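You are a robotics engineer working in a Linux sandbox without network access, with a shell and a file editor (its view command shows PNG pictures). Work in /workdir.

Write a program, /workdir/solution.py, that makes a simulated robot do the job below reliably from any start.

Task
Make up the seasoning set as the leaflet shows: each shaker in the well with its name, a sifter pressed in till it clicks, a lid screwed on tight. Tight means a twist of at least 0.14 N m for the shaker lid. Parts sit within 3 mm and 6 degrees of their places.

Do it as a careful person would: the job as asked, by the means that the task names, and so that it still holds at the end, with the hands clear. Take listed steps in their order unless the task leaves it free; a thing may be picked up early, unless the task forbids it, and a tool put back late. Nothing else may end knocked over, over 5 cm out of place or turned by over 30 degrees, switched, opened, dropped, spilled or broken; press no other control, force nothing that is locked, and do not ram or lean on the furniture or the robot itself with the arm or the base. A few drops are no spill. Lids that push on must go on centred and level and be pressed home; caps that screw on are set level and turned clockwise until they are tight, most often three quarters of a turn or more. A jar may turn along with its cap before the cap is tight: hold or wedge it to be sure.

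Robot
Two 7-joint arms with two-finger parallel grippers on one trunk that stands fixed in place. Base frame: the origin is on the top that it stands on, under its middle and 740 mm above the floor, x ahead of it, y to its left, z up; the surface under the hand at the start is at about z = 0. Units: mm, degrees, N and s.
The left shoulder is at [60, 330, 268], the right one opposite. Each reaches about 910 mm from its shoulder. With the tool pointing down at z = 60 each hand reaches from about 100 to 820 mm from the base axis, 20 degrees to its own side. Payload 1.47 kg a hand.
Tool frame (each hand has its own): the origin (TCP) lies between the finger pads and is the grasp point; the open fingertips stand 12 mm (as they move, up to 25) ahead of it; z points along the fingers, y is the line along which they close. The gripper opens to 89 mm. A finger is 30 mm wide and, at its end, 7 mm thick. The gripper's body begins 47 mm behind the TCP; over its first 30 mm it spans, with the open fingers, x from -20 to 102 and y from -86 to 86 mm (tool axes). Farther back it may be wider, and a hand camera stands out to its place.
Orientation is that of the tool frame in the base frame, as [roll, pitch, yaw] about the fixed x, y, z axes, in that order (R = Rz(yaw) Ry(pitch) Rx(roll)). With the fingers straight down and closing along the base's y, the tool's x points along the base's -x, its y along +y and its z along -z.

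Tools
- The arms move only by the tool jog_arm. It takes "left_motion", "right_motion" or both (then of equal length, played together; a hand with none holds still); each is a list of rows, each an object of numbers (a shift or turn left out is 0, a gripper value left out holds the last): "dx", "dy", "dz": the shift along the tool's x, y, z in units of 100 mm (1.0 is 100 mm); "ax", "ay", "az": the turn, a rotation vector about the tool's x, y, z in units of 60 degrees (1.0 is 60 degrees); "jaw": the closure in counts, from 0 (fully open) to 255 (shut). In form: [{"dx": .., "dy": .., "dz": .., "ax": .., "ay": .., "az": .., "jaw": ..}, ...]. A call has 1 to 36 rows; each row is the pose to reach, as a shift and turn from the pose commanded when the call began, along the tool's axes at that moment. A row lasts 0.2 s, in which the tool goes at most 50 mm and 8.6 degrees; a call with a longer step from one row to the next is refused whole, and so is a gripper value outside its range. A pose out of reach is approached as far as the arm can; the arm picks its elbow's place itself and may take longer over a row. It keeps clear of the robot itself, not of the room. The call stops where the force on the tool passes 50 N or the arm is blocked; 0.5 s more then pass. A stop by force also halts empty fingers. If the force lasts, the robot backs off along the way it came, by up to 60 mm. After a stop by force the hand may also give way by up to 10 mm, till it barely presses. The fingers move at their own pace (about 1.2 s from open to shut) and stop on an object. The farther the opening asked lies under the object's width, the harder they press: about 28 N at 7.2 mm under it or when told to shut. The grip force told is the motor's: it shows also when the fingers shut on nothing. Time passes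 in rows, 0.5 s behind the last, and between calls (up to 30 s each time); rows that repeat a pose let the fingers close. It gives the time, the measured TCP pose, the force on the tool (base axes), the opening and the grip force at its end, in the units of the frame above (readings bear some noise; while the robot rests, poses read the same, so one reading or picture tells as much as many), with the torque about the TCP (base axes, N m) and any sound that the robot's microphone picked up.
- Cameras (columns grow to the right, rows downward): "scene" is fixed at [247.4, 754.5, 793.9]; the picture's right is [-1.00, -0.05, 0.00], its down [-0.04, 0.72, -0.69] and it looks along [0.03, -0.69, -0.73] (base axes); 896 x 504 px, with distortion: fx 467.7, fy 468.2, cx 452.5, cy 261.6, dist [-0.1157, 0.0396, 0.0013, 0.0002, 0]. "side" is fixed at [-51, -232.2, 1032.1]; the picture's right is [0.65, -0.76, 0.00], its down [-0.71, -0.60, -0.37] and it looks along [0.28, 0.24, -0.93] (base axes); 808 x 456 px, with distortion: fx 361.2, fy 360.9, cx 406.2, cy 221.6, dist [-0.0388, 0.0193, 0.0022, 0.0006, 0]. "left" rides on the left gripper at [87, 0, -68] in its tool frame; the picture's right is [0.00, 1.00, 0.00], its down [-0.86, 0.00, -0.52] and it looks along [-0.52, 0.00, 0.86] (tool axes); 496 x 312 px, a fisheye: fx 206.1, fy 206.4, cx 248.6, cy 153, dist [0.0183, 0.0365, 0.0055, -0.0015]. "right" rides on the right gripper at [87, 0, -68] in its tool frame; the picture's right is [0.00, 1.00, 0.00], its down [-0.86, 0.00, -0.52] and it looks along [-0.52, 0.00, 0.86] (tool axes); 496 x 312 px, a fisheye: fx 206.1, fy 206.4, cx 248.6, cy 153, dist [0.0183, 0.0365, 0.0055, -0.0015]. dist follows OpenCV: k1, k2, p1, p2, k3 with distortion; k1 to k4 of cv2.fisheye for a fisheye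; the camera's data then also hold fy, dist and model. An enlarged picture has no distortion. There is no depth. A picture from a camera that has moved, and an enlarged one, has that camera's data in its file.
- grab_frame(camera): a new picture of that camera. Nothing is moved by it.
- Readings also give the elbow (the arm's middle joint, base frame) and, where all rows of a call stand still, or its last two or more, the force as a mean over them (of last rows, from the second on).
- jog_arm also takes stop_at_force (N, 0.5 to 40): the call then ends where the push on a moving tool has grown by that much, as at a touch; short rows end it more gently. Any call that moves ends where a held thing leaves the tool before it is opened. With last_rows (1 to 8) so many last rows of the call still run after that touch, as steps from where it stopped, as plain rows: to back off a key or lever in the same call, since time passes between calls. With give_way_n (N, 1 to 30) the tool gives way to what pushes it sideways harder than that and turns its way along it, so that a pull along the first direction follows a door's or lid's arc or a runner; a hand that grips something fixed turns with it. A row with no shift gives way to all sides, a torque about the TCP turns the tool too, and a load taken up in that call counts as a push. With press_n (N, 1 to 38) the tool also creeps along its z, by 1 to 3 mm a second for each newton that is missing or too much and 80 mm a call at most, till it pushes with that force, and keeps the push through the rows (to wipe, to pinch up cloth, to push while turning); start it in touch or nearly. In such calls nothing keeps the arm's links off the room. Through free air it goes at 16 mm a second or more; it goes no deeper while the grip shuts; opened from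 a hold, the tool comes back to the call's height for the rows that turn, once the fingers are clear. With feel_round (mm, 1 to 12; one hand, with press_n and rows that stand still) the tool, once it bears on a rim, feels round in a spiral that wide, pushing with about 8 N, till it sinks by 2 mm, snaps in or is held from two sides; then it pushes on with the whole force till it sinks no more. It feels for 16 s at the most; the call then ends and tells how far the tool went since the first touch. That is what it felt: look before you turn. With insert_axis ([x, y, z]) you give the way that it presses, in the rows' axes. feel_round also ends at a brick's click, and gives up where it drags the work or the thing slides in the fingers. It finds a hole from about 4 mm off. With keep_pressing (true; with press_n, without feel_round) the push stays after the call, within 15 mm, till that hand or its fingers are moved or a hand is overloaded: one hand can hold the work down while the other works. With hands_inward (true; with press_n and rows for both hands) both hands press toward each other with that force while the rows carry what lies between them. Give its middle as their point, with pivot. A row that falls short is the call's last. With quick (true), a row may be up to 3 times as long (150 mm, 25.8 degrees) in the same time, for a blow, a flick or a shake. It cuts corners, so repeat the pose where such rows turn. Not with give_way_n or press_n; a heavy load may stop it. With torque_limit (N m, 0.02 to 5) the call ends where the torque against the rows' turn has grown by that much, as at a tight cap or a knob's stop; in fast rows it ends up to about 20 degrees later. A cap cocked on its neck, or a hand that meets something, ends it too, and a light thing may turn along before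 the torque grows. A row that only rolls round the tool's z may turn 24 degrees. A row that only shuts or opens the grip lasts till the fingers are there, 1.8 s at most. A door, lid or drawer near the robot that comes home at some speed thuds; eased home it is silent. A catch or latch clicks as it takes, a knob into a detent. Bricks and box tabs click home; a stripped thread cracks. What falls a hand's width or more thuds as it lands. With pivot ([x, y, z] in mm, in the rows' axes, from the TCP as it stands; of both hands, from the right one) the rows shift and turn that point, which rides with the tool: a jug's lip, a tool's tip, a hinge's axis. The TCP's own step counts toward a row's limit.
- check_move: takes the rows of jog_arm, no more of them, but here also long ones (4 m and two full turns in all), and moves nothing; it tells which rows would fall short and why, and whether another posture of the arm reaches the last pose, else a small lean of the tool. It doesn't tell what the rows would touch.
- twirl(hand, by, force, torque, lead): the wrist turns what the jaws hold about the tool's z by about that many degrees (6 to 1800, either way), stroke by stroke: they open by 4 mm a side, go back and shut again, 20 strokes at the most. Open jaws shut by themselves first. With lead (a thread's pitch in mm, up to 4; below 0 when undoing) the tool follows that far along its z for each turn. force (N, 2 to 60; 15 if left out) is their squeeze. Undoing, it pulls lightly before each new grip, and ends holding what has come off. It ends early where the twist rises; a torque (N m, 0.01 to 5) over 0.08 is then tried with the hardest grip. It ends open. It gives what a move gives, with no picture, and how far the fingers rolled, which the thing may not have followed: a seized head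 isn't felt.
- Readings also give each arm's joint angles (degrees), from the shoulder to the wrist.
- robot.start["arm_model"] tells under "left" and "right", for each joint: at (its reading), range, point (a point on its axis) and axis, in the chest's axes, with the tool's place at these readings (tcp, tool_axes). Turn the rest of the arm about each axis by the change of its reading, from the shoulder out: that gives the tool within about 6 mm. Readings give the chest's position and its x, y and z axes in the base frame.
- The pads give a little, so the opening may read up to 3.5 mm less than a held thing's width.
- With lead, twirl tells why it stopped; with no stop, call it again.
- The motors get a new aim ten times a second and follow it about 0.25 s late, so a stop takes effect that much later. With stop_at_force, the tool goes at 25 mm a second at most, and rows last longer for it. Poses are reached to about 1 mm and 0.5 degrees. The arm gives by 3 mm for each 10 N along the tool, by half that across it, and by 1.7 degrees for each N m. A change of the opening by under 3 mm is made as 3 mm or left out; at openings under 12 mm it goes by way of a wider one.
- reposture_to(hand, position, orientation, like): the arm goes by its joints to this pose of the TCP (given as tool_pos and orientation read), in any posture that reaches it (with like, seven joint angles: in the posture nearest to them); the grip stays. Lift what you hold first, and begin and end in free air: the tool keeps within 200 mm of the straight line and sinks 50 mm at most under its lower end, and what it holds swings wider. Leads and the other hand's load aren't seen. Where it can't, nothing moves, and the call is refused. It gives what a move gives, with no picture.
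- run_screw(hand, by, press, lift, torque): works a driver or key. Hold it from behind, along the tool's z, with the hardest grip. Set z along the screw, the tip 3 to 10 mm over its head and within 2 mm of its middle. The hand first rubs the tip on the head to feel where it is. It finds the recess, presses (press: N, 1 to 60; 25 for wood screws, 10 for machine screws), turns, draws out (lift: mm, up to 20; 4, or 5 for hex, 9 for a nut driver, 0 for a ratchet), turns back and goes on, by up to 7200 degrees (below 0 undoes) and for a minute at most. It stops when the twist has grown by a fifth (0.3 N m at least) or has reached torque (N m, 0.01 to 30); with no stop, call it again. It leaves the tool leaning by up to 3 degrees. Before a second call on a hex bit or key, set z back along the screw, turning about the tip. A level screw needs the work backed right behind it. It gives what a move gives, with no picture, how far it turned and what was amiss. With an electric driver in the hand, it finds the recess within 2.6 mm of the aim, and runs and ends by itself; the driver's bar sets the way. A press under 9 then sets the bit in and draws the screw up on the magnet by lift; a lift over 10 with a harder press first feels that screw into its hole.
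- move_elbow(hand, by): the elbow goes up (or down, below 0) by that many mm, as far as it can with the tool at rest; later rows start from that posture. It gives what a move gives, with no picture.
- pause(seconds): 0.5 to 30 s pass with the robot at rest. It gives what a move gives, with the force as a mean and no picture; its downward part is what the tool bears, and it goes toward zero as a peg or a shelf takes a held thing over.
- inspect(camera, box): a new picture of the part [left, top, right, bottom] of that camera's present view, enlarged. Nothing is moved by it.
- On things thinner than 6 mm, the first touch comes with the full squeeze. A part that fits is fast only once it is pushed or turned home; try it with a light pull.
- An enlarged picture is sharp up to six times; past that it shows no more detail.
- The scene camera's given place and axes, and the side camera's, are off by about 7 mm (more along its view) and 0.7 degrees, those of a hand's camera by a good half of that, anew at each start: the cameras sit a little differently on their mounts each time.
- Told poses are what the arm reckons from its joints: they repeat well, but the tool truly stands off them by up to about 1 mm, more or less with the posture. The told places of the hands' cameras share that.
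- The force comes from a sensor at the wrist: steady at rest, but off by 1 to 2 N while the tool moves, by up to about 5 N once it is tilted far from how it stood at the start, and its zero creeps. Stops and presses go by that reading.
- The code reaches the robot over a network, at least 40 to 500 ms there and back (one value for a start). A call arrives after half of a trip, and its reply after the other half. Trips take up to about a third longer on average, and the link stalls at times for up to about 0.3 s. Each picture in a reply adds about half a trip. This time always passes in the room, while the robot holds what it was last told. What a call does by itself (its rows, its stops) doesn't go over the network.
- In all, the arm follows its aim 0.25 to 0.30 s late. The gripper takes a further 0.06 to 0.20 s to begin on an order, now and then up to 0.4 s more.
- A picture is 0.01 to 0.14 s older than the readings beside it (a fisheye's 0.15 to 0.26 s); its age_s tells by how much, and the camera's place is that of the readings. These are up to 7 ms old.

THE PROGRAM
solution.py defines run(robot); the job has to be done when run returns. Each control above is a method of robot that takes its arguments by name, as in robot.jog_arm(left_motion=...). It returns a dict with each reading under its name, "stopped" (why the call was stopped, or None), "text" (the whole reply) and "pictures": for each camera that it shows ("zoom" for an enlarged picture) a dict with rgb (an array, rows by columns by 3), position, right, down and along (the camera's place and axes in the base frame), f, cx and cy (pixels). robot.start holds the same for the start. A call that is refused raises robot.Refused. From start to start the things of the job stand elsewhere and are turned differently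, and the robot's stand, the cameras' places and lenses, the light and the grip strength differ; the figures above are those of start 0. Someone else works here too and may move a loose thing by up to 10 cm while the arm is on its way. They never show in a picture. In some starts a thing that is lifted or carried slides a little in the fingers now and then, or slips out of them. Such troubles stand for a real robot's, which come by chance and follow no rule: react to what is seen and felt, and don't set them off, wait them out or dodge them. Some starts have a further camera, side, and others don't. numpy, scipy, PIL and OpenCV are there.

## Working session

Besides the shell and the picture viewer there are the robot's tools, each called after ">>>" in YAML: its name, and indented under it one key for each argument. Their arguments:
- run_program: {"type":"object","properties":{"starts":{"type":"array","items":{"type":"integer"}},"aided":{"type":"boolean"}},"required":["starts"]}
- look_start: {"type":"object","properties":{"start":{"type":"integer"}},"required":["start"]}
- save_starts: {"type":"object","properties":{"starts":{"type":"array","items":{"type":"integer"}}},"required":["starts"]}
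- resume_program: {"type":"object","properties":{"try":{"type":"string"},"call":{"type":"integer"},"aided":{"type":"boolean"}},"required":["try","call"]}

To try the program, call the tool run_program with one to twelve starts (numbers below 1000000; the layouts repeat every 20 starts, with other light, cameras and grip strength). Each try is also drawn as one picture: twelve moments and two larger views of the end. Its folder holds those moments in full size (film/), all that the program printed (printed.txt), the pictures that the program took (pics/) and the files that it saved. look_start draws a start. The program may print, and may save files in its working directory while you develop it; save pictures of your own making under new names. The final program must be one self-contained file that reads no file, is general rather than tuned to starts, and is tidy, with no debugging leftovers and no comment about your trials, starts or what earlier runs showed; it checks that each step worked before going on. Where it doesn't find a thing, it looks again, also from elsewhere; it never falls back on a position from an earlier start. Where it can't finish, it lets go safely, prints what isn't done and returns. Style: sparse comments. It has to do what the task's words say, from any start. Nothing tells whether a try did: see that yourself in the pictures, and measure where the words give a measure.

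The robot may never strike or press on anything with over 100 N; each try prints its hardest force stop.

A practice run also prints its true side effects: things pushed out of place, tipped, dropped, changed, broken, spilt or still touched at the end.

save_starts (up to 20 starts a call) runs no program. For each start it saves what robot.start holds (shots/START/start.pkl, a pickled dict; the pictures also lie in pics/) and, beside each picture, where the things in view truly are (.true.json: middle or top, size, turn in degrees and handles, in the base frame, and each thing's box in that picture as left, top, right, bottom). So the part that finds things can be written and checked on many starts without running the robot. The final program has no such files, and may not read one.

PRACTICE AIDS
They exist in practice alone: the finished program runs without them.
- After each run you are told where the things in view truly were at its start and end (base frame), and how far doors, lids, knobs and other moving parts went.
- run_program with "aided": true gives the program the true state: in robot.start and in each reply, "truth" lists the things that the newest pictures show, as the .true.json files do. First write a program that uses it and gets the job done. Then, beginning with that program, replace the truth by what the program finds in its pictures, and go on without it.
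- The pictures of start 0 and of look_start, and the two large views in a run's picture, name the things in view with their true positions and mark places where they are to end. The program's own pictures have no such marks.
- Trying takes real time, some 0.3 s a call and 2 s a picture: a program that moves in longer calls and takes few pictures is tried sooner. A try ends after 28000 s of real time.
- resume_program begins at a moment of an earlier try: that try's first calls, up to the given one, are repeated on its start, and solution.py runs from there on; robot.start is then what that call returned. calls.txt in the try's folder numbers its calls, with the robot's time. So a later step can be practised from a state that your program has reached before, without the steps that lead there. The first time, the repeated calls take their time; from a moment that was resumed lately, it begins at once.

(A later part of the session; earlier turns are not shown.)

```bash
cd /workdir/dev && cat p0_geom.py p1_arm.py p2_view.py
```

```text
"""Makes up the seasoning set: shakers into their wells, sifters pressed in, lids screwed on."""
import functools
import heapq
import itertools
import re
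from collections import namedtuple

import cv2
import numpy as np
from scipy.spatial.transform import Rotation

UP = np.array([0.0, 0.0, 1.0])
FLIP = np.diag([1.0, -1.0, -1.0])
SPICES = ('garlic', 'paprika', 'basil', 'pepper')

# Sizes in mm. A thing's frame has its origin in the middle and z along its axis.
SIZE = {'shaker': (42, 42, 72), 'sifter': (34, 34, 11), 'lid': (42, 42, 20), 'neck': (34, 34, 0), 'block': (304, 96, 30),
        'leaflet': (420, 4, 297), 'lid board': (220, 220, 10), 'shaker board': (190, 190, 10)}
ROUND = ('sifter', 'lid', 'post')
WELL_X, WELL_Y, WELL_WIDTH, WELL_FLOOR = (-112.5, -37.5, 37.5, 112.5), 12.0, 44.0, 10.0
BOARD_TOP = 10.0
LEAFLET_LEAN = 27.0
NECK_WIDTH, NECK_TOP = 34.0, WELL_FLOOR + 72
SIFTER_TOP = NECK_TOP + 4
LID_TOP = NECK_TOP + 8
THREAD_PITCH, LID_TORQUE = 4.0, 0.25

CAMERA_AT = np.array([87.0, 0.0, -68.0])
CAMERA_AXES = np.array([[0, 1, 0], [-0.8557, 0, -0.5175], [-0.5175, 0, 0.8557]])
OPEN, AJAR = 89.0, 54.0
CLEARANCE = 16.0
TRIES = 4  # with one grip


class Trouble(Exception):
    """A step did not work out."""


class Shifted(Trouble):
    """A held thing is no longer held as it was."""


class Slipped(Shifted):
    """A held thing has left the fingers."""

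    def __init__(self, part):
        super().__init__(f'the {part.name} has slipped out of the fingers')
        self.part = part


# ---------------------------------------------------------------- geometry

def rv(degrees):
    return Rotation.from_rotvec(degrees, degrees=True).as_matrix()


def rotvec(R):
    return Rotation.from_matrix(R).as_rotvec(degrees=True)


def ry(a):
    c, s = np.cos(a), np.sin(a)
    o = np.zeros_like(c)
    return np.stack([c, o, s, o, o + 1, o, -s, o, c], -1).reshape(np.shape(c) + (3, 3))


def rz(a):
    c, s = np.cos(a), np.sin(a)
    o = np.zeros_like(c)
    return np.stack([c, -s, o, s, c, o, o, o, o + 1], -1).reshape(np.shape(c) + (3, 3))


def yawed(degrees):
    return rz(np.radians(degrees))


def wrap(angle, period=360):
    return (angle + period / 2) % period - period / 2


def unit(v):
    return v / (np.linalg.norm(v, axis=-1, keepdims=True) + 1e-12)


def bearing(v):
    return np.degrees(np.arctan2(v[1], v[0]))


def at_height(p, z):
    return np.array([p[0], p[1], z], float)


def lean_of(axis):
    """The rotation vector that takes the vertical to an axis."""
    across = np.cross(UP, axis)
    return unit(across) * np.degrees(np.arctan2(np.linalg.norm(across), axis[2]))


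def facing(heading, pitch=0.0):
    """Fingers down, the camera's side toward heading; pitch swings the fingers to that side."""
    return yawed(heading) @ FLIP @ ry(np.radians(pitch))


def heading_and_lean(R):
    lean = lean_of(-R[:, 2])
    return bearing(rv(-lean) @ R[:, 0]), lean


def lattice(low, high, step):
    """Points on the faces of a box."""
    ticks = [np.linspace(a, b, int(np.ceil(abs(b - a) / step)) + 1) for a, b in zip(low, high)]
    points = np.stack(np.meshgrid(*ticks, indexing='ij'), -1).reshape(-1, 3)
    return points[(np.isclose(points, low) | np.isclose(points, high)).any(1)]


class Thing:
    def __init__(self, kind, p, R=np.eye(3), size=None, name=None):
        self.kind, self.name = kind, name or kind
        self.p, self.R = np.array(p, float), np.array(R, float)
        self.half = np.array(SIZE[kind] if size is None else size, float) / 2
        self.score = self.match = 0.0

    def moved(self, p, R=None):
        return Thing(self.kind, p, self.R if R is None else R, 2 * self.half, self.name)

    def place(self, points):
        return np.asarray(points, float) @ self.R.T + self.p

    def outline(self, margin=0.0, step=14):
        """Points on the thing's surface, or a margin outside it."""
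        points = lattice(-self.half - margin, self.half + margin, step)
        if self.kind in ROUND:
            points[:, :2] = unit(points[:, :2]) * np.abs(points[:, :2]).max(1, keepdims=True)
        return self.place(points)

    @property
    def tilt(self):
        return np.degrees(np.arccos(np.clip(self.R[2, 2], -1, 1)))

    @property
    def yaw(self):
        return bearing(self.R[:, 0])

    def distance(self, points):
        """Signed distance of points from the thing."""
        local = (points - self.p) @ self.R
        if self.kind in ROUND:
            return box_distance(np.stack([np.hypot(local[..., 0], local[..., 1]), local[..., 2]], -1), self.half[1:])
        return box_distance(local, self.half)

    def hides(self, points, eye):
        """Whether the thing's box lies between the eye and each point."""
        start, way = (eye - self.p) @ self.R, (points - eye) @ self.R
        way = np.where(np.abs(way) < 1e-6, 1e-6, way)
        a, b = (-self.half - start) / way, (self.half - start) / way
        enter, leave = np.minimum(a, b).max(-1), np.maximum(a, b).min(-1)
        return (enter < leave) & (enter < 0.99) & (leave > 0)


TABLE = Thing('table', (300, 0, -50), size=(3000, 3000, 100))


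def box_distance(local, half):
    out = np.abs(local) - half
    return np.linalg.norm(np.maximum(out, 0), axis=-1) + np.minimum(out.max(-1), 0)


def tip_reach(width):
    """How far the fingertips stand ahead of the TCP: the fingers swing on 55 mm links."""
    return np.sqrt(55 ** 2 - (width / 2 - 9) ** 2) - 30


def finger_boxes(width):
    y, z = width / 2, tip_reach(width)
    boxes = [((-15, y, z - 9), (15, y + 7, z)), ((-15, y, z - 42), (15, y + 13.5, z - 9)),
             ((-15, y, z - 58), (15, y + 22, z - 42)), ((-15, y, z - 90), (15, y + 43, z - 58))]
    return boxes + [((a[0], -b[1], a[2]), (b[0], -a[1], b[2])) for a, b in boxes]


HAND_BODY = np.vstack([lattice(*box, 22) for box in (
    ((-22, -52, -77), (22, 52, -47)), ((-42, -55, -150), (42, 55, -77)), ((-68, -25, -170), (-42, 25, -95)),
    ((66, -20, -92), (104, 20, -47)), ((42, -10, -125), (66, 10, -75)), ((-48, -48, -290), (48, 48, -150)))])


@functools.lru_cache(64)
def hand_points(width):
    return np.vstack([HAND_BODY] + [lattice(*box, 8 if box[1][2] > 0 else 16) for box in finger_boxes(width)])


def gap(points, obstacles):
    """The least distance of some points from a list of things."""
    low, high = points.min(0), points.max(0)
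    near = [t for t in obstacles if (np.maximum(low - t.p, t.p - high) < np.abs(t.R) @ t.half + 40).all()]
    return min([40.0] + [t.distance(points).min() for t in near])


# ---------------------------------------------------------------- arms

class Chain:
    """Closed-form kinematics of one arm, from the model that the robot tells."""

    def __init__(self, model, chest):
        points = np.array(model['point'] + [model['tcp']], float)
        axes = np.array(model['axis'], float)
        for j, angle in enumerate(model['at']):
            back = rv(-angle * axes[j] / np.linalg.norm(axes[j]))
            points[j + 1:] = (points[j + 1:] - points[j]) @ back.T + points[j]
            axes[j + 1:] = axes[j + 1:] @ back.T
        self.sign = np.sign(axes[:, 1] + axes[:, 2])
        self.limits = np.array(model['range'], float)
        self.shoulder = points[0] + chest
        self.upper, self.fore, self.hand = np.diff(points[[0, 3, 5, 7]], axis=0) * [1, 0, 1]

    def postures(self, p, R):
        """All postures (degrees) that reach a pose, with three points at the elbow and three more along the forearm."""
        q7 = np.radians(np.arange(-174.0, 175, 2))
        R6 = R @ np.diag([-1.0, -1, 1]) @ rz(-q7)
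        reach = p - R6 @ self.hand - self.shoulder
        a, b = np.linalg.norm(self.upper), np.linalg.norm(self.fore)
        with np.errstate(invalid='ignore'):
            bend = np.arccos(((reach ** 2).sum(1) - a * a - b * b) / (2 * a * b))
            q4 = bend + np.arctan2(*self.upper[::2]) - np.arctan2(*self.fore[::2])
            v = ry(-q4) @ self.upper + self.fore
            u = np.einsum('nji,nj->ni', R6, reach)
            q5 = np.arcsin(-u[:, 1] / v[:, 0])
        q4, q7, u, v, R6 = (np.concatenate([x, x]) for x in (q4, q7, u, v, R6))
        q5 = np.r_[q5, np.pi - q5]
        q6 = np.arctan2(v[:, 0] * np.cos(q5), v[:, 2]) - np.arctan2(u[:, 0], u[:, 2])
        R4 = R6 @ ry(-q6) @ rz(-q5)
        R3 = R4 @ ry(-q4)
        q1 = np.arctan2(R3[:, 1, 2], R3[:, 0, 2])
        q2 = np.arccos(np.clip(R3[:, 2, 2], -1, 1))
        q3 = np.arctan2(R3[:, 2, 1], -R3[:, 2, 0])
        q = np.degrees(np.c_[q1, q2, q3, q4, q5, q6, q7])
        q = np.r_[q, q * [1, -1, 1, 1, 1, 1, 1] + [180, 0, 180, 0, 0, 0, 0]] * self.sign
        q[:, [0, 2, 4, 5]] = wrap(q[:, [0, 2, 4, 5]])
        elbow = self.shoulder + R3 @ self.upper
        forearm = [elbow + R4 @ (self.fore * (1, 1, share)) for share in (0, 0.5, 0.75, 1)]
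        outline = np.stack([elbow, elbow - R3[:, :, 0] * self.upper[0], *forearm], 1)
        outline = np.r_[outline, outline]
        ok = ((q > self.limits[:, 0]) & (q < self.limits[:, 1])).all(1)
        return q[ok], outline[ok]

    def rated(self, p, R):
        """Postures for a pose and their costs: elbow and wrist bent, joints off their ends, links clear of wall, pole and shoulder."""
        q, outline = self.postures(p, R)
        margin = np.minimum(q - self.limits[:, 0], self.limits[:, 1] - q)
        margin[:, 3] = 2 * np.minimum(q[:, 3] - 30, margin[:, 3])
        margin[:, 5] = np.minimum(q[:, 5] - 3, margin[:, 5])
        sideways = np.abs((outline[:, 0] - self.shoulder) @ unit(np.cross(UP, p - self.shoulder)))
        outward = -outline[:, :3, 1].min(1) - 330
        hand = np.broadcast_to(p - np.outer((60, 130, 200), R[:, 2]), (len(q), 3, 3))
        links = (np.concatenate([outline[:, 3:], hand], 1) - self.shoulder) @ yawed(self.sign[0] * q[:, 0])
        room = np.minimum(np.linalg.norm(np.abs(links) - (0, 70, 0), axis=2).min(1) - 124,
                          np.linalg.norm(outline[:, :, :2], axis=2).min(1) - 75)
        cost = ((np.clip(30 - margin, 0, None) ** 2).sum(1) / 100 + (sideways / 130) ** 2 + (q[:, 2] / 120) ** 2
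                + (q[:, 4] / 80) ** 2 + (np.clip(outward - 45, 0, None) / 15) ** 2 + (np.clip(20 - room, 0, None) / 10) ** 2)
        ok = (outline[:, 0, 2] > 290) & (outward < 85) & (room > 0) & (margin.min(1) > 4) & (np.abs(q[:, 4]) < 120)
        return q[ok], cost[ok]

    def strain(self, *poses):
        """How hard it is for the arm to go through some poses that lie close together."""
        q, spent = self.rated(*poses[0])
        for pose in poses[1:]:
            q, spent, _ = self.step(q, spent, *pose)
        crossing = max(-poses[0][0][1] * np.sign(self.shoulder[1]) - 130, 0) / 25
        return min(spent, default=np.inf) / len(poses) + crossing

    def easiest(self, p, R):
        q, cost = self.rated(p, R)
        return q[cost.argmin()]

    def roll(self, q):
        """How far the hand is rolled clockwise from having its camera outward."""
        return self.sign[6] * q[6]

    def step(self, before, spent, p, R):
        """The postures for a pose that can follow some others, their costs so far, and which one each follows best."""
        q, cost = self.rated(p, R) if len(before) else (before, spent)
        if not len(q):
            return q, cost, None
        change = q[:, None] - before
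        total = spent + (change ** 2) @ [0.3, 1, 0.3, 1, 1, 1, 0.2] / 40 ** 2 + ((change[..., 0] + change[..., 2]) / 40) ** 2
        slope = np.sin(np.radians(np.maximum(np.abs(q[:, None, 1]), np.abs(before[:, 1]))))
        swing = np.abs(change[..., [0, 2]]).max(-1) * slope
        total[(swing > 35) | (np.abs(change[..., [1, 3, 4, 5]]).max(-1) > 60)] = np.inf
        ok = np.isfinite(total).any(1)
        return q[ok], (cost + total.min(1))[ok], total.argmin(1)[ok]

    def follow(self, poses, start, square):
        """The cheapest run of postures through some poses, and its cost.

        With square, it ends with the shoulder's bulges pointing sideways, out of the other arm's way."""
        layers = [(np.array([start]), np.zeros(1), None)]
        for pose in poses:
            layers.append(self.step(*layers[-1][:2], *pose))
        q, spent, _ = layers[-1]
        if not len(q):
            return None, np.inf
        spent = spent + square * (q[:, 0] / 10) ** 2
        index, run = spent.argmin(), []
        for q, _, came in layers[:0:-1]:
            run.append(q[index])
            index = came[index]
        return run[::-1], spent.min()


class Arm:
    def __init__(self, robot, side, readings):
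        self.robot, self.side, self.readings = robot, side, readings
        self.chain = Chain(robot.start['arm_model'][side], np.array(robot.start['chest position']))
        self.lens = robot.start['pictures'][side]
        self.mount = np.zeros(6)
        self.load = None  # the held thing, in the tool's frame
        self.gripped = 0.0  # the opening at which it was taken
        self.faults = 0  # tries that have failed with this grip
        self.heard = ''

    @property
    def p(self):
        return np.array(self.readings[self.side + '_tool_pos'], float)

    @property
    def R(self):
        return Rotation.from_euler('xyz', self.readings[self.side + '_orientation'], degrees=True).as_matrix()

    @property
    def joints(self):
        return np.array(self.readings[self.side + '_joint angles'], float)

    @property
    def width(self):
        return self.readings[self.side + '_gripper_width']

    @property
    def held(self):
        return self.load.moved(self.p + self.R @ self.load.p, self.R @ self.load.R)

    def call(self, control, **arguments):
        try:
            reply = getattr(self.robot, control)(**arguments)
        except self.robot.Refused as refusal:
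            raise Trouble(f'{control} was refused: {refusal}')
        self.readings.update(reply)
        self.heard += ' '.join(re.findall('heard:.*', reply['text']))
        if self.load is None:
            return reply
        if 'left the tool' in (reply['stopped'] or ''):
            self.rest()
        if self.width < 0.65 * self.gripped:
            lost, self.load = self.held, None
            raise Slipped(lost)
        if self.load.kind == 'shaker' and self.width < NECK_WIDTH + 4 < self.gripped:
            self.load.p -= 32 * self.load.R[:, 2]
            self.gripped, self.faults = self.width, TRIES
            raise Shifted(f'the {self.load.name} hangs by its neck')
        return reply

    def jog(self, rows, **options):
        return self.call('jog_arm', **{self.side + '_motion': rows}, **options)

    def line(self, p, R, step, **options):
        shift, turn = self.R.T @ (p - self.p), rotvec(self.R.T @ R)
        count = int(np.clip(np.ceil(max(np.linalg.norm(shift) / step, np.linalg.norm(turn) / 6)), 1, 36))
        whole = np.r_[shift / 100, turn / 60]
        return self.jog([dict(zip(('dx', 'dy', 'dz', 'ax', 'ay', 'az'), (whole * (i + 1) / count).tolist()))
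                         for i in range(count)], **options)

    def glide(self, p, R=None):
        """A straight move through free air."""
        R = self.R if R is None else R
        for _ in range(2):
            stopped = self.line(p, R, 14)['stopped']
            if stopped:
                raise Trouble(stopped)
            if np.linalg.norm(self.p - p) < 4:
                return
        raise Trouble(f'the {self.side} arm fell short')

    def feel(self, p, force, step=2.0):
        """A slow straight move that ends at a touch; tells whether it did."""
        return bool(self.line(p, self.R, step, stop_at_force=force)['stopped'])

    def settle(self, p, R, slack=0.25):
        """Works off the last millimetre."""
        for k in range(10):
            miss, turn = p - self.p, rotvec(R @ self.R.T)
            if max(np.linalg.norm(miss * (1, 1, 0.3)), 0.6 * np.linalg.norm(turn)) < slack + 0.06 * k:
                break
            self.line(self.p + 0.6 * miss, rv(0.6 * turn) @ self.R, 5)

    def grip(self, width):
        self.jog([{'jaw': float(np.clip(255 * (1 - width / OPEN), 0, 255))}])

    def release(self):
        self.load = None
        self.grip(self.width + 11)

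    def rest(self):
        self.call('pause', seconds=0.5)

    def shape(self):
        return np.vstack([hand_points(self.width)] + ([] if self.load is None else [self.load.outline()]))

    def route(self, p, R, height, ease, haste, arc):
        """Poses from here to a goal: up, across at a height, down.

        The way across may ease in to a handy reach, do its turning early or late, and arc round the shoulder."""
        shoulder = self.chain.shoulder[:2]
        (a0, lean0), (a1, lean1) = heading_and_lean(self.R), heading_and_lean(R)
        out0, out1 = self.p[:2] - shoulder, p[:2] - shoulder
        if ease:
            out0, out1 = (unit(out) * np.clip(np.linalg.norm(out), 280, 600) for out in (out0, out1))
        b0, b1 = bearing(out0), bearing(out1)
        guess0, guess1 = b0 - self.chain.roll(self.joints), b1 - self.chain.roll(self.chain.easiest(p, R))
        a0, a1 = guess0 + wrap(a0 - guess0), guess1 + wrap(a1 - guess1)
        z0, z1 = max(height, self.p[2]), max(height, p[2])
        turns = max(abs(a1 - a0) / 100, np.linalg.norm(lean1 - lean0) / 20) * (1 + abs(haste))
        count = int(np.ceil(max(np.linalg.norm(out1 - out0) / 130, abs(b1 - b0) / 25, turns, abs(z1 - z0) / 130, 1)))
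        raised = at_height(shoulder + out0, z0)
        poses = [(raised, self.R)] if np.linalg.norm(raised - self.p) > 3 else []
        for t in np.arange(1, count + 1) / count:
            out, turned_by = out0 + t * (out1 - out0), np.clip(t + haste * min(t, 1 - t), 0, 1)
            if arc:
                radius = (1 - t) * np.linalg.norm(out0) + t * np.linalg.norm(out1)
                out = yawed(b0 + t * (b1 - b0))[:2, 0] * radius
            poses.append((at_height(shoulder + out, z0 + t * (z1 - z0)),
                          rv(lean0 + turned_by * (lean1 - lean0)) @ facing(a0 + turned_by * (a1 - a0))))
        return poses + [(p, R)] * int(np.linalg.norm(poses[-1][0] - p) > 1)

    def clears(self, poses, obstacles):
        """Whether a route keeps its distance; near its ends it only has to come no closer than they are."""
        shape, poses = self.shape(), [(self.p, self.R)] + poses
        ends = [(p, min(gap(shape @ R.T + p, obstacles) - 1, CLEARANCE)) for p, R in (poses[0], poses[-1])]
        for (p0, R0), (p1, R1) in zip(poses, poses[1:]):
            turn = rotvec(R0.T @ R1)
            for t in np.arange(1, 7) / 6:
                p = p0 + t * (p1 - p0)
                needed = min(least + np.linalg.norm((p - end)[:2]) / 5 for end, least in ends)
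                if gap(shape @ (R0 @ rv(t * turn)).T + p, obstacles) < min(needed, CLEARANCE):
                    return False
        return True

    def travel(self, p, R, obstacles, onward=(), square=False):
        """Goes to a pose through free air, arriving in a posture that suits the poses to follow."""
        p = np.array(p, float)
        if self.chain.strain((p, R), *onward) == np.inf:
            raise Trouble(f'the {self.side} arm cannot reach {p.round()}')
        lowest, ways = min(self.p[2], p[2]), []
        for height in [lowest] + [z for z in (110, 140, 175, 220, 270, 330) if z > lowest + 10]:
            for haste, ease, arc in itertools.product((0, 1, -1), (False, True), (True, False)):
                if (haste or ease) and ways:
                    break
                poses = self.route(p, R, height, ease, haste, arc)
                if self.clears(poses, obstacles):
                    run, cost = self.chain.follow(poses + list(onward), self.joints, square)
                    ways += [] if run is None else [(cost / len(run) + height / 30, poses, run)]
            if any(way[0] < height / 30 + 2.5 for way in ways):
                break
        if not ways:
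            raise Trouble(f'the {self.side} arm finds no way to {p.round()}')
        for (point, frame), q in zip(*min(ways, key=lambda way: way[0])[1:]):
            angles = Rotation.from_matrix(frame).as_euler('xyz', degrees=True)
            reply = self.call('reposture_to', hand=self.side, position=point.tolist(),
                              orientation=angles.tolist(), like=q.tolist())
            if reply['stopped']:
                self.rest()
                raise Trouble(reply['stopped'])
        self.rest()

    def picture(self, points):
        """An enlarged picture that takes in some points."""
        rays = (points - self.p - self.R @ CAMERA_AT) @ self.R @ CAMERA_AXES.T
        angle = np.arctan2(np.hypot(rays[:, 0], rays[:, 1]), rays[:, 2])[:, None]
        bent = angle * np.polyval([*self.lens['dist'][::-1], 1], angle ** 2)
        pixels = (self.lens['cx'], self.lens['cy']) + self.lens['f'] * bent * unit(rays[:, :2])
        box = np.clip(np.r_[pixels.min(0), pixels.max(0)], 0, np.tile(self.lens['rgb'].shape[1::-1], 2))
        if min(box[2:] - box[:2]) < 15:
            raise Trouble(f'the place is out of the {self.side} camera\'s view')
        return self.zoom(box)

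    def zoom(self, box):
        reply = self.call('inspect', camera=self.side, box=[int(v) for v in box])
        return View(reply['pictures']['zoom'], self, self.width)


# ---------------------------------------------------------------- pictures

# Pictures are judged by three tints, from log colour: lightness, greyness (against wood) and greenness.
TINTS = np.array([[1 / 3, 1 / 3, 1 / 3], [-1, 0, 1], [-0.5, 1, -0.5]], np.float32)


class View:
    """A hand camera's enlarged picture; its pose follows the arm's present estimate of the camera's mount."""

    def __init__(self, picture, arm, width):
        self.picture, self.arm = picture, arm
        self.told = np.array([picture['right'], picture['down'], picture['along']], float)
        self.size = np.array(picture['rgb'].shape[1::-1])
        self.colours = [cv2.GaussianBlur(picture['rgb'].astype(np.float32), (0, 0), 0.7) + 4]
        for _ in range(5):
            self.colours.append(cv2.pyrDown(self.colours[-1]))
        self.tinted = [np.log(level) @ TINTS.T for level in self.colours]
        tool = self.told.T @ CAMERA_AXES
        tcp = picture['position'] - tool @ CAMERA_AT
        self.fingers = [Thing('finger', tcp + tool @ np.add(a, b) / 2, tool, np.subtract(b, a) + 3)
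                        for a, b in finger_boxes(width)]

    @property
    def position(self):
        return self.picture['position'] + self.arm.mount[:3] @ self.told

    @property
    def matrix(self):
        pic = self.picture
        lens = np.array([[pic['f'], 0, pic['cx']], [0, pic['f'], pic['cy']], [0, 0, 1]])
        return lens @ rv(self.arm.mount[3:]) @ self.told

    def project(self, points):
        return flatten((points - self.position) @ self.matrix.T)

    def scale(self, point):
        """Pixels for each mm at a point."""
        return self.picture['f'] / max((point - self.position) @ self.told[2], 20)

    def inside(self, pixels, border=2):
        return ((pixels > border) & (pixels < self.size - 1 - border)).all(-1)

    def sees(self, points, blockers=()):
        seen = self.inside(self.project(points))
        for thing in (*self.fingers, *blockers):
            seen &= ~thing.hides(points, self.position)
        return seen


def flatten(rays):
    return rays[..., :2] / np.maximum(rays[..., 2:], 1)


def sample(levels, pixels, sigma):
    """A picture's values at some pixels, smoothed over about sigma pixels; NaN outside it."""
    level = int(np.clip(round(np.log2(sigma / 0.8)), 0, len(levels) - 1))
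    where = (pixels.reshape(-1, 2) / 2 ** level).astype(np.float32)
    table = np.concatenate([where, np.zeros((256 - len(where) % 256, 2), np.float32)]).reshape(-1, 256, 2)
    values = cv2.remap(levels[level], table, None, cv2.INTER_LINEAR, borderValue=(np.nan,) * 4)
    return values.reshape(-1, 3)[:len(where)].reshape(pixels.shape[:-1] + (3,))
```

```bash
cd /workdir/dev && cat p3_fit.py p4_find.py
```

```text
# ---------------------------------------------------------------- fitting things to pictures

# How the tints fall across a border, from its inner to its outer side; 1 is a clear border.
GREY, LIGHT, PALE, HOLE, BOARD, ANY = (0, 4, 0), (4, 0, 0), (2, 3, 0), (-3, 0, 0), (3, -1, 8), (0, 0, 0)
BORDER = np.dtype([('at', 'f4', 3), ('out', 'f4', 3), ('face', 'f4', 3), ('key', 'f4', 3), ('room', 'f4'), ('exact', '?')])


def straight(a, b, out, face, key, room, step, exact=True):
    """A border from a to b on a face; room is how far its two sides keep their looks."""
    count = max(round(np.linalg.norm(np.subtract(b, a)) / step), 1)
    return np.array([(a + np.subtract(b, a) * (i + 0.5) / count, out, face, key, room, exact)
                     for i in range(count)], BORDER)


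def circle(x, y, z, radius, key, room, count, slope=0):
    """A round border; with a slope it counts only on the side that is near the camera (or far, below 0)."""
    outs = rz(np.arange(count) * 2 * np.pi / count)[:, :, 0]
    return np.array([((x, y, z) + radius * out, out, unit(UP + slope * out), key, room, True) for out in outs], BORDER)


def hoop(z, radius, end, room, count):
    """The end of a round wall, as seen on that wall."""
    borders = circle(0, 0, z, radius, ANY, room, count)
    borders['face'], borders['out'] = borders['out'], end * UP
    return borders


def rectangle(x, y, z, length, width, key, room, step, corner=2):
    sides = []
    for turn, (a, b) in zip(rz(np.arange(4) * np.pi / 2), [(length / 2, width / 2), (width / 2, length / 2)] * 2):
        sides.append(straight(turn @ (a, corner - b, z) + (x, y, 0), turn @ (a, b - corner, z) + (x, y, 0),
                              turn[:, 0], UP, key, room, step))
    return np.concatenate(sides)


def turned(borders, R):
    borders = borders.copy()
    for field in ('at', 'out', 'face'):
        borders[field] = borders[field] @ R.T
    return borders


def shaker_borders():
    front, side = np.array([1, 0, 0]), np.array([0, 1, 0])
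    face = [straight((x, -15, z), (x, 15, z), out * UP, front, PALE, room, 4.5)
            for x, z, out, room in ((21.2, 10.2, 1, 3), (21.2, -1.9, -1, 3), (20.5, 15.8, -1, 4), (20.6, -30.6, 1, 3))]
    for s in (-1, 1):
        face += [straight((21.3, 16.05 * s, -1), (21.3, 16.05 * s, 9), s * side, front, PALE, 2, 3.4),
                 straight((20.5, 20 * s, -28), (20.5, 20 * s, 14), -s * side, front, PALE, 6, 8, False),
                 straight((0, 16.5 * s, 26), (0, 16.5 * s, 35), s * side, front, GREY, 6, 4, False)]
    face.append(straight((20, -17, 22), (20, 17, 22), front, UP, GREY, 6, 5, False))
    return np.concatenate([turned(np.concatenate(face), yawed(90 * k)) for k in range(4)]
                          + [circle(0, 0, 35.9, 17, PALE, 2, 24), circle(0, 0, 35.3, 13.65, np.negative(LIGHT), 2, 20)])


SIFTER_HOLES = np.concatenate([circle(x, y, 5.5, 1.8, HOLE, 1.8, 10)
                               for x, y, _ in [(0, 0, 0), *8 * rz(np.arange(6) * np.pi / 3)[:, :, 0]]])
BORDERS = {
    'shaker': shaker_borders(),
    'lid': np.concatenate([circle(0, 0, 10, 19.65, ANY, 4, 48), hoop(9.1, 20.55, 1, 4, 48), hoop(-10, 20.7, -1, 4, 24),
                           turned(circle(0, 0, 10, 20.7, ANY, 3, 36), FLIP), turned(circle(0, 0, 10, 18.3, ANY, 2, 36), FLIP)]),
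    'sifter': np.concatenate([circle(0, 0, 5.5, 16.4, ANY, 4, 36), hoop(1.5, 16.87, -1, 2, 24), SIFTER_HOLES, turned(SIFTER_HOLES, FLIP),
                              turned(circle(0, 0, -1.5, 16.8, ANY, 3, 36), FLIP), turned(circle(0, 0, 5.5, 12.6, ANY, 2, 24), FLIP)]),
    'lid board': rectangle(0, 0, 5, 220, 220, BOARD, 12, 10, 14),
    'shaker board': rectangle(0, 0, 5, 190, 190, BOARD, 12, 10, 14),
    'leaflet': np.concatenate([straight((-205, -2, -148.5), (205, -2, -148.5), -UP, (0, -1, 0), GREY, 16, 8)] + [
        straight((210 * s, -2, -145), (210 * s, -2, 30), (s, 0, 0), (0, -1, 0), GREY, 16, 8) for s in (-1, 1)]),
    'block': np.concatenate([rectangle(0, 0, 15, 304, 96, PALE, 12, 6)]
                            + [rectangle(x, WELL_Y, 15, WELL_WIDTH, WELL_WIDTH, np.negative(LIGHT), 12, 5) for x in WELL_X]),
}

# Caps in the fingers lie in shadow and in front of anything; so does a sifter in its shaker.
CLOSE_BORDERS = {
    'shaker': BORDERS['shaker'],
    'neck': np.concatenate([circle(0, 0, 0, 13.4, ANY, 2, 48), circle(0, 0, 0, 17, ANY, 2, 48)]),
    'lid': np.concatenate([circle(0, 0, 10, 19.65, ANY, 3, 72), circle(0, 0, -10, 20.7, ANY, 4, 48, 50),
                           circle(0, 0, 8.9, 20.5, ANY, 1, 32, 50)]),
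    'sifter': np.concatenate([circle(0, 0, 5.5, 16.25, ANY, 3, 48, -3.5), circle(0, 0, 1.5, 16.87, ANY, 2, 24, 50), SIFTER_HOLES]),
}


def clearness(fall, key):
    clear = sum(fall[..., k] * key[..., k] for k in range(3))
    return clear if key.any(-1).all() else np.where(key.any(-1), clear, 4 * np.linalg.norm(fall, axis=-1))


def agreement(borders, views, p, R, blur):
    """For many poses, how well the pictures show borders where a thing would have them, give or take blur mm."""
    blur = min(blur, borders['room'].max())
    step = borders['out'] * np.minimum(blur, borders['room'])[:, None]
    sides = np.concatenate([borders['at'] - step, borders['at'] + step]).astype(np.float32)
    sides = np.c_[sides, np.ones(len(sides), np.float32)]
    total = np.zeros(len(p))
    for view in views:
        near = view.inside(view.project(p), -np.linalg.norm(step + borders['at'], axis=1).max() * view.scale(p.mean(0)))
        if not near.any():
            continue
        away = p[near] - view.position
        poses = (view.matrix @ np.concatenate([R[near], away[..., None]], 2)).astype(np.float32)
        u, v, depth = (poses[:, k] @ sides.T for k in range(3))
        depth = np.maximum(depth, 1)
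        tints = sample(view.tinted, np.stack([u / depth, v / depth], -1), 0.45 * blur * view.scale(p[near].mean(0)))
        clear = clearness(tints[:, :len(borders)] - tints[:, len(borders):], borders['key'])
        eye = -np.einsum('nij,ni->nj', R[near], away).astype(np.float32)
        shown = (eye @ borders['face'].T - (borders['at'] * borders['face']).sum(1)) / np.linalg.norm(eye, axis=1)[:, None]
        total[near] += np.nansum(np.clip(3 * shown - 0.3, 0, 1) * (clear / (1 + np.abs(clear)) - 0.15), 1)
    return total / len(borders)


def search(thing, views, spread, blurs, borders=None, count=200, axes=np.eye(3)):
    """Moves a thing to where it agrees best with the pictures; spread is in mm and degrees, along the axes."""
    borders = BORDERS[thing.kind] if borders is None else borders
    random = np.random.default_rng(0)
    mean, root = np.zeros(6), np.diag(np.array(spread, float)) @ np.kron(np.eye(2), axes.T)
    for blur in blurs:
        tries = mean + random.standard_normal((count, len(root))) @ root
        tries[0] = mean
        score = agreement(borders, views, thing.p + tries[:, :3], rv(tries[:, 3:]) @ thing.R, blur)
        best = tries[np.argsort(-score)[:count // 12]]
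        root = np.vstack([(best - best.mean(0)) * 1.1 / np.sqrt(len(best)), 0.3 * np.linalg.qr(root)[1]])
        mean = best[:len(best) // 2].mean(0)
    found = thing.moved(thing.p + mean[:3], rv(mean[3:]) @ thing.R)
    found.score = score.max()
    return found


def sightings(view, thing, reach, blockers=(), borders=None):
    """Where a thing's borders lie in a picture, within reach mm: points, pixels, directions across, and clearness."""
    borders = BORDERS[thing.kind] if borders is None else borders
    points = thing.place(borders['at'])
    facing_us = (unit(view.position - points) * (borders['face'] @ thing.R.T)).sum(1)
    keep = borders['exact'] & (facing_us > 0.2) & view.sees(points, blockers)
    borders, points = borders[keep], points[keep]
    at, scale = view.project(points), view.scale(thing.p)
    along = unit(view.project(points + np.cross(borders['face'], borders['out']) @ thing.R.T) - at)
    across = view.project(points + borders['out'] @ thing.R.T) - at
    across -= along * (across * along).sum(1, keepdims=True)
    span = np.maximum(np.minimum(reach * scale, 0.7 * borders['room'] * np.linalg.norm(across, axis=1)), 2.0)
    across = unit(across)
    sigma = max(reach * scale / 8, 1.0)
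    ticks = np.linspace(-1, 1, 21)
    line = at[:, None] + across[:, None] * (span[:, None] * ticks)[..., None]
    inner, outer = (sum(sample(view.colours, line + (side * across + shift * along)[:, None] * sigma, sigma)
                        for shift in (-2, 0, 2)) for side in (-1.2, 1.2))
    fall = 3 * (inner - outer) / np.mean(inner + outer, 1, keepdims=True) @ TINTS.T
    clear = np.nan_to_num(clearness(fall, borders['key'][:, None]))
    peaks = (clear[:, 1:-1] >= clear[:, 2:]) & (clear[:, 1:-1] > clear[:, :-2])
    best = (clear[:, 1:-1] * peaks * np.exp(-ticks[1:-1] ** 2)).argmax(1)
    row = np.arange(len(best))
    a, b, c = (clear[row, best + k] for k in range(3))
    offset = (ticks[best + 1] + 0.1 * np.clip((a - c) / (2 * (a - 2 * b + c) - 1e-9), -1, 1)) * span
    return borders['at'], at + across * offset[:, None], across / scale, np.clip(2 * b - 0.2, 0, 1) * peaks[row, best]


def misfit(view, thing, seen):
    local, pixels, across, _ = seen
    return ((view.project(thing.place(local)) - pixels) * across).sum(1)


def solve(misfits, weights, start, spread, tolerance):
    """Robust least squares, with each unknown held near zero by its spread."""
    x, spread = np.array(start, float), np.array(spread, float)
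    free = np.flatnonzero(spread)
    for _ in range(5):
        r = misfits(x)
        J = np.array([(misfits(x + 0.01 * np.eye(len(x))[k]) - r) / 0.01 for k in free]).T.reshape(len(r), len(free))
        w = weights / (1 + (r / tolerance) ** 2) ** 2 / 0.4 ** 2
        hold = 1 / spread[free] ** 2
        x[free] -= np.linalg.solve(J.T * w @ J + np.diag(hold), J.T * w @ r + hold * x[free])
    return x


def fit(thing, views, spread, reaches=(2.5, 1.5, 1.0), blockers=(), borders=None, axes=np.eye(3)):
    """Lays a thing's borders onto those in the pictures. Its match is the share of them that is found in place."""
    def posed(x):
        return thing.moved(thing.p + axes @ x[:3], rv(axes @ x[3:]) @ thing.R)

    def misfits(x):
        return np.concatenate([misfit(view, posed(x), s) for view, s in zip(views, seen)])

    x = np.zeros(6)
    for reach in reaches:
        seen = [sightings(view, posed(x), reach, blockers, borders) for view in views]
        weights = np.concatenate([s[3] for s in seen])
        x = solve(misfits, weights, x, spread, 0.6 * reach)
    found = posed(x)
    found.score = thing.score
    found.match = (weights * np.exp(-(misfits(x) / (0.6 * min(reach, 1))) ** 2)).sum() / max(len(weights), 20)
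    return found


def calibrate(arm, views, block):
    """Finds how a hand's camera sits on its mount from several pictures of the block; gives the block's place."""
    def misfits(x):
        arm.mount = x[:6]
        posed = [block.moved(block.p + x[6:9] + slack[:3], yawed(x[9]) @ block.R @ rv(slack[3:])) for slack in x[10:].reshape(-1, 6)]
        return np.concatenate([misfit(*each) for each in zip(views, posed, seen)])

    seen, matches = [], []
    for view in views:
        alone = search(block, [view], (6, 6, 5, 0, 0, 1.5), (8, 6, 4, 3, 2, 1.5))
        alone = fit(alone, [view], (9, 9, 9, 1, 1, 3), (3, 2, 1.2))
        seen.append(sightings(view, alone, 1.2))
        matches.append(alone.match)
    # Besides the mount and the block, each picture has a little slack: the arm stands off its told poses.
    spread = (3, 3, 3, 0.35, 0.35, 0.35, 20, 20, 0, 5) + (0.4, 0.4, 0.4, 1, 0.15, 0.04) * len(views)
    x = np.r_[arm.mount, np.zeros(len(spread) - 6)]
    for tolerance in (20, 3, 1):
        x = solve(misfits, np.concatenate([s[3] * (match > 0.5) for s, match in zip(seen, matches)]), x, spread, tolerance)
    arm.mount = x[:6]
    block = block.moved(block.p + x[6:9], yawed(x[9]) @ block.R)
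    block.match = np.median(matches)
    return block
# ---------------------------------------------------------------- finding things

LIKELY = 0.45  # the score from which a part seen from afar is worth a look


def turns_of(*steps):
    """Turns for pairs of a tilt and the step between the directions to which a thing leans."""
    return np.array([yawed(a) @ rv([0, tilt, 0]) for tilt, step in steps for a in np.arange(0, 360 if tilt else 90, step)])


def floor_under(places, supports):
    """The height of what lies under each place."""
    floor = np.zeros(places.shape[:-1])
    for thing in supports:
        inside = box_distance((places - thing.p[:2]) @ thing.R[:2, :2], thing.half[:2]) < -4
        floor = np.maximum(floor, inside * (thing.p[2] + thing.half[2]))
    return floor


def rest_heights(kind, places, turns, supports):
    """For each turn and place, how high a thing's middle is when it lies there."""
    outlines = Thing(kind, (0, 0, 0)).outline(step=18) @ turns.transpose(0, 2, 1)
    supports = [t for t in supports if t.distance(np.c_[places, np.full(len(places), t.p[2])]).min() < 40]
    return np.array([(floor_under(places[:, None] + points[:, :2], supports) - points[:, 2]).max(1) for points in outlines])


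def peaks(borders, views, places, turns, heights, blur, count, apart):
    """The best poses, some way apart, out of all places and turns."""
    heights = np.broadcast_to(heights, (len(turns), len(places)))
    score = np.stack([agreement(borders, views, np.c_[places, z], np.tile(R, (len(places), 1, 1)), blur)
                      for R, z in zip(turns, heights)], 1)
    best, found = score.max(1), []
    while len(found) < count and best.max() > -np.inf:
        k = best.argmax()
        turn = score[k].argmax()
        found.append((at_height(places[k], heights[turn, k]), turns[turn]))
        best[np.linalg.norm(places - places[k], axis=1) < apart] = -np.inf
    return found


def grid(low, high, step):
    return np.stack(np.meshgrid(*(np.arange(a, b + step / 2, step) for a, b in zip(low, high))), -1).reshape(-1, 2).astype(float)


def find_large(kind, views, low, high):
    """The block, a board or the leaflet, somewhere between two corners."""
    lean = rv([-LEAFLET_LEAN * (kind == 'leaflet'), 0, 0])
    yaws = np.arange(0, 90, 7.5) if 'board' in kind else np.arange(-135, -44, 5)
    turns, height = rz(np.radians(yaws)) @ lean, SIZE[kind][2] / 2 * lean[2, 2]
    borders = BORDERS[kind][::len(BORDERS[kind]) // 40]
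    tries = [search(Thing(kind, p, R), views, (8, 8, 0, 0, 0, 3), (12, 8, 6, 4, 3), count=120)
             for p, R in peaks(borders, views, grid(low, high, 14), turns, height, 12, 3, 30)]
    return fit(max(tries, key=lambda t: t.score), views, (6, 6, 0, 0, 0, 3), (4, 3))


def settle_shaker(shaker, views):
    shaker = search(shaker, views, (4, 4, 4, 9, 9, 9), (5, 4, 3.5, 3, 2.5), BORDERS['shaker'][::2], 150)
    shaker = search(shaker, views, (1.5, 1.5, 1.5, 4, 4, 4), (2.5, 2, 1.5, 1.5), count=120)
    shaker = fit(shaker, views, (2, 2, 2, 4, 4, 4))
    shaker.score += shaker.match
    return shaker


def liveliest(views, places, share):
    """The places around which the pictures look least like plain wood."""
    ball = 20 * unit(lattice((-1, -1, -1), (1, 1, 1), 1)) + np.c_[places, np.full(len(places), 40)][:, None]
    spread = np.array([sample(view.tinted, view.project(ball), 2 * view.scale(ball.mean((0, 1))))[..., 1].std(1) for view in views])
    mean = np.nansum(spread, 0) / (np.isfinite(spread).sum(0) + 0.3)
    return places[mean >= np.quantile(mean, 1 - share)]


def distinct(things, least, apart):
    kept = []
    for thing in sorted(things, key=lambda t: -t.score):
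        if thing.score > least and all(np.linalg.norm(thing.p - other.p) > apart for other in kept):
            kept.append(thing)
    return kept


def find_shakers(views, places, count, supports):
    turns = turns_of((0, 18), (25, 60), (50, 40), (72, 30), (90, 20), (180, 30))
    broad = BORDERS['shaker'][BORDERS['shaker']['room'] > 2][::2]
    places = liveliest(views, places, min(500 / len(places), 1))
    starts = peaks(broad, views, places, turns, rest_heights('shaker', places, turns, supports), 5, count, 16)
    return distinct([settle_shaker(Thing('shaker', p, R), views) for p, R in starts], LIKELY, 40)


def lettering(view, thing, middle, right, up, width, height):
    """The dark print in a field on a thing, cut to its extent; None where the field is not in sight."""
    u, v = np.meshgrid(np.linspace(-0.5, 0.5, 160), np.linspace(0.5, -0.5, 48))
    points = thing.place(middle + u[..., None] * width * np.array(right) + v[..., None] * height * np.array(up))
    if not view.sees(points).all():
        return None
    light = sample(view.tinted, view.project(points), 0.7)[..., 0]
    return cut(cv2.morphologyEx(light, cv2.MORPH_BLACKHAT, np.ones((23, 13))))


def cut(ink):
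    ink = np.clip(ink / (np.percentile(ink, 95) + 1e-6), 0, 1)
    rows = np.flatnonzero(np.percentile(ink, 85, 1) > 0.45)
    if len(rows) < 5:
        return np.zeros(64 * 12)
    ink = ink[rows[0]:rows[-1] + 1].astype(np.float32)
    columns = np.flatnonzero(ink.max(0) > 0.35)
    ink = cv2.resize(ink[:, columns[0]:columns[-1] + 1], (64, 12), interpolation=cv2.INTER_AREA)
    ink = cv2.GaussianBlur(ink, (0, 0), 0.9).ravel()
    return unit(ink - ink.mean())


def written(word):
    letters = [cv2.putText(np.zeros((90, 70), np.uint8), letter, (10, 70), cv2.FONT_HERSHEY_SIMPLEX, 2, 255, 8)
               for letter in word.upper()]
    return cut(np.hstack([np.pad(letter[:, letter.any(0)], ((0, 0), (3, 3))) for letter in letters]))


WORDS = np.array([written(word) for word in SPICES])


def spice_read(likeness):
    """The name that some print is clearly most like, or None."""
    second, first = np.sort(likeness)[-2:]
    return SPICES[likeness.argmax()] if first > max(second + 0.15, 0.4) else None


def read_label(shaker, views):
    """The name on the labels in sight."""
    total, weight = np.zeros(len(SPICES)), 1e-6
    for view, turn in itertools.product(views, rz(np.arange(4) * np.pi / 2)):
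        side = shaker.moved(shaker.p, shaker.R @ turn)
        shown = unit(view.position - side.place([21, 0, 4])) @ side.R[:, 0]
        inks = [lettering(view, side, (21.2, y, 4.15 + z), (0, 1, 0), UP, 30.5, 9.5)
                for y in (0, -1, 1) for z in (0, -1, 1, -2, 2) if shown > 0.25]
        readings = [WORDS @ ink for ink in inks if ink is not None]
        if readings:
            total, weight = total + shown ** 2 * max(readings, key=max), weight + shown ** 2
    return spice_read(total / weight)


def read_wells(block, views):
    """The number of the well for each spice."""
    wells = {}
    for well, x in enumerate(WELL_X):
        inks = [lettering(view, block, (x, -30, 15), (1, 0, 0), (0, 1, 0), 66, 22) for view in views]
        likeness = np.mean([WORDS @ ink for ink in inks if ink is not None] or np.zeros((1, len(SPICES))), 0)
        wells[spice_read(likeness)] = well
    if set(wells) != set(SPICES):
        raise Trouble('the names on the block are not readable')
    return wells


DISC = circle(0, 0, 0, 18.5, GREY, 7, 20)


CAP_TURNS = {'sifter': [turns_of((0, 90), (25, 45), (55, 30)), turns_of((125, 30), (155, 45), (180, 360))],
             'lid': [turns_of((0, 90), (25, 45), (50, 30)), turns_of((90, 15)), turns_of((130, 30), (155, 45), (180, 360))]}


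def spun(sifter, views):
    """A sifter, turned so that its holes lie on those in the pictures."""
    R = sifter.R @ rz(np.radians(np.arange(0, 60, 3.0)))
    return sifter.moved(sifter.p, R[agreement(BORDERS['sifter'], views, np.tile(sifter.p, (len(R), 1)), R, 1.8).argmax()])


def settle_cap(cap, views):
    broad = BORDERS[cap.kind][BORDERS[cap.kind]['room'] >= 2]
    cap = search(cap, views, (2, 2, 3, 8, 8, 8), (3, 2.5, 2, 1.5, 1.2), broad, 150)
    cap = search(spun(cap, views) if cap.kind == 'sifter' else cap, views, (1, 1, 1, 3, 3, 3), (1.8, 1.2, 0.8), count=120)
    cap = fit(cap, views, (3, 3, 3, 8, 8, 8), (1.5, 1))
    cap.score = 2 * cap.score / len(views) + cap.match
    return cap


def right_way_up(lid, views):
    """A lid's two ends have the same outline, but its top is smooth and its inside fluted."""
    shown = [unit(view.position - lid.p) @ lid.R[:, 2] * view.inside(view.project(lid.p)) for view in views]
    view, shown = max(zip(views, shown), key=lambda pair: abs(pair[1]))
    rings = np.multiply.outer((11, 13, 15, 16.5), rz(np.arange(90) * np.pi / 45)[:, :, 0]) + np.sign(shown) * lid.half[2] * UP
    light = sample(view.tinted, view.project(lid.place(rings)), 0.5 * view.scale(lid.p))[..., 0]
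    smooth = np.abs(light - (np.roll(light, 2, 1) + np.roll(light, -2, 1)) / 2).mean() < 0.02
    if abs(shown) < 0.3 or smooth == (shown > 0):
        return lid
    other = lid.moved(lid.p, lid.R @ FLIP)
    other.score = lid.score
    return fit(other, views, (3, 3, 3, 8, 8, 8), (1.5, 1))


def find_cap(views, places, supports, solids, *guesses):
    """The likeliest lid or sifter at one of some places, whichever way up it lies."""
    found = [settle_cap(Thing(guess.kind, guess.p, guess.R), views) for guess in guesses]
    for kind, families in CAP_TURNS.items():
        broad = BORDERS[kind][BORDERS[kind]['room'] >= 2]
        for turns in families:
            starts = peaks(broad, views, places, turns, rest_heights(kind, places, turns, supports), 2.5, 2, 6)
            found += [settle_cap(Thing(kind, p, R), views) for p, R in starts]
    for cap in found:
        cap.score -= max(abs(gap(cap.outline(step=10), supports + solids + [TABLE])) - 4, 0) / 15
    return max(found, key=lambda cap: cap.score)


def find_caps(views, places, count, supports, solids):
    heights, found = floor_under(places, supports) + np.array([[11], [21]]), []
    for top, _ in peaks(DISC, views, places, [np.eye(3)] * 2, heights, 6, count, 25):
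        top = search(Thing('lid', top), views, (3, 3, 4, 0, 0, 0), (6, 4, 3), DISC, 100).p
        showing = [view for view in views if view.sees(top + DISC['at'], supports + solids).mean() > 0.6]
        found += [find_cap(showing, grid(top[:2] - 9, top[:2] + 9, 3), supports, solids)] if showing else []
    return distinct(found, LIKELY, 25)


def laid_flat(thing, views):
    """A thing that nearly stands on one of its ends is made to."""
    if (7 if thing.kind == 'lid' else 4) < thing.tilt < 173:
        return thing
    flat = thing.moved(thing.p, yawed(thing.yaw) @ (FLIP if thing.tilt > 90 else np.eye(3)))
    for floor in (0, BOARD_TOP, SIZE['block'][2]):
        if abs(thing.p[2] - thing.half[2] - floor) < 5:
            flat.p[2] = floor + thing.half[2]
    return fit(flat, views, (2, 2, 0.3, 0, 0, 2), (1.5, 1))


def see_level(thing, view, reach):
    """Fits a thing whose height and tilt are known."""
    borders, holes = CLOSE_BORDERS[thing.kind], thing.kind == 'sifter'
    places = thing.p[:2] + grid((-reach, -reach), (reach, reach), 0.8 if holes else 0.4)
    turns = thing.R @ rz(np.radians(np.arange(0, 60 if holes else 1, 6)))
    starts = peaks(SIFTER_HOLES if holes else borders, [view], places, turns, thing.p[2], 1.2 if holes else 0.5, 4, 1.5)
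    return max((fit(thing.moved(*start), [view], (2, 2, 0, 0, 0, 4 * holes), (1, 0.6, 0.5, 0.4), borders=borders) for start in starts),
               key=lambda t: t.match)


def see_held(held, view, axes):
    """Where a thing sits between the fingers, in which it may have slid or swung; axes are the tool's."""
    borders, spread = CLOSE_BORDERS[held.kind], np.array([3, 1.2, 3, 0.3, 6, 0])
    spin = np.array([0, 0, 0, 0, 0, 3 if held.kind == 'sifter' else 0.3])
    starts = [see_level(held, view, 5)] if held.kind in ROUND else []
    for shift in (0, 4.5, -4.5):
        near = search(held.moved(held.p + shift * axes[:, 0]), [view], spread, (3, 3, 2.5, 2, 1.5), borders[borders['room'] >= 2], 250, axes)
        near = spun(near, [view]) if held.kind == 'sifter' else near
        near = search(near, [view], spread / 3 + spin, (1.8, 1.5, 1, 0.7, 0.5), borders, 200, axes)
        far = near.place([0, 0, near.half[2]]) - near.half[0] * axes[:, 0]
        for turn in rv(np.outer(np.linspace(-6, 6, 9 if held.kind == 'lid' else 3), axes[:, 1])):
            starts.append(near.moved(far + turn @ (near.p - far), turn @ near.R))
    return max((fit(start, [view], 2 * spread + spin + 0.3, (1, 0.6, 0.5, 0.4), borders=borders, axes=axes) for start in starts),
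               key=lambda t: t.match)
```

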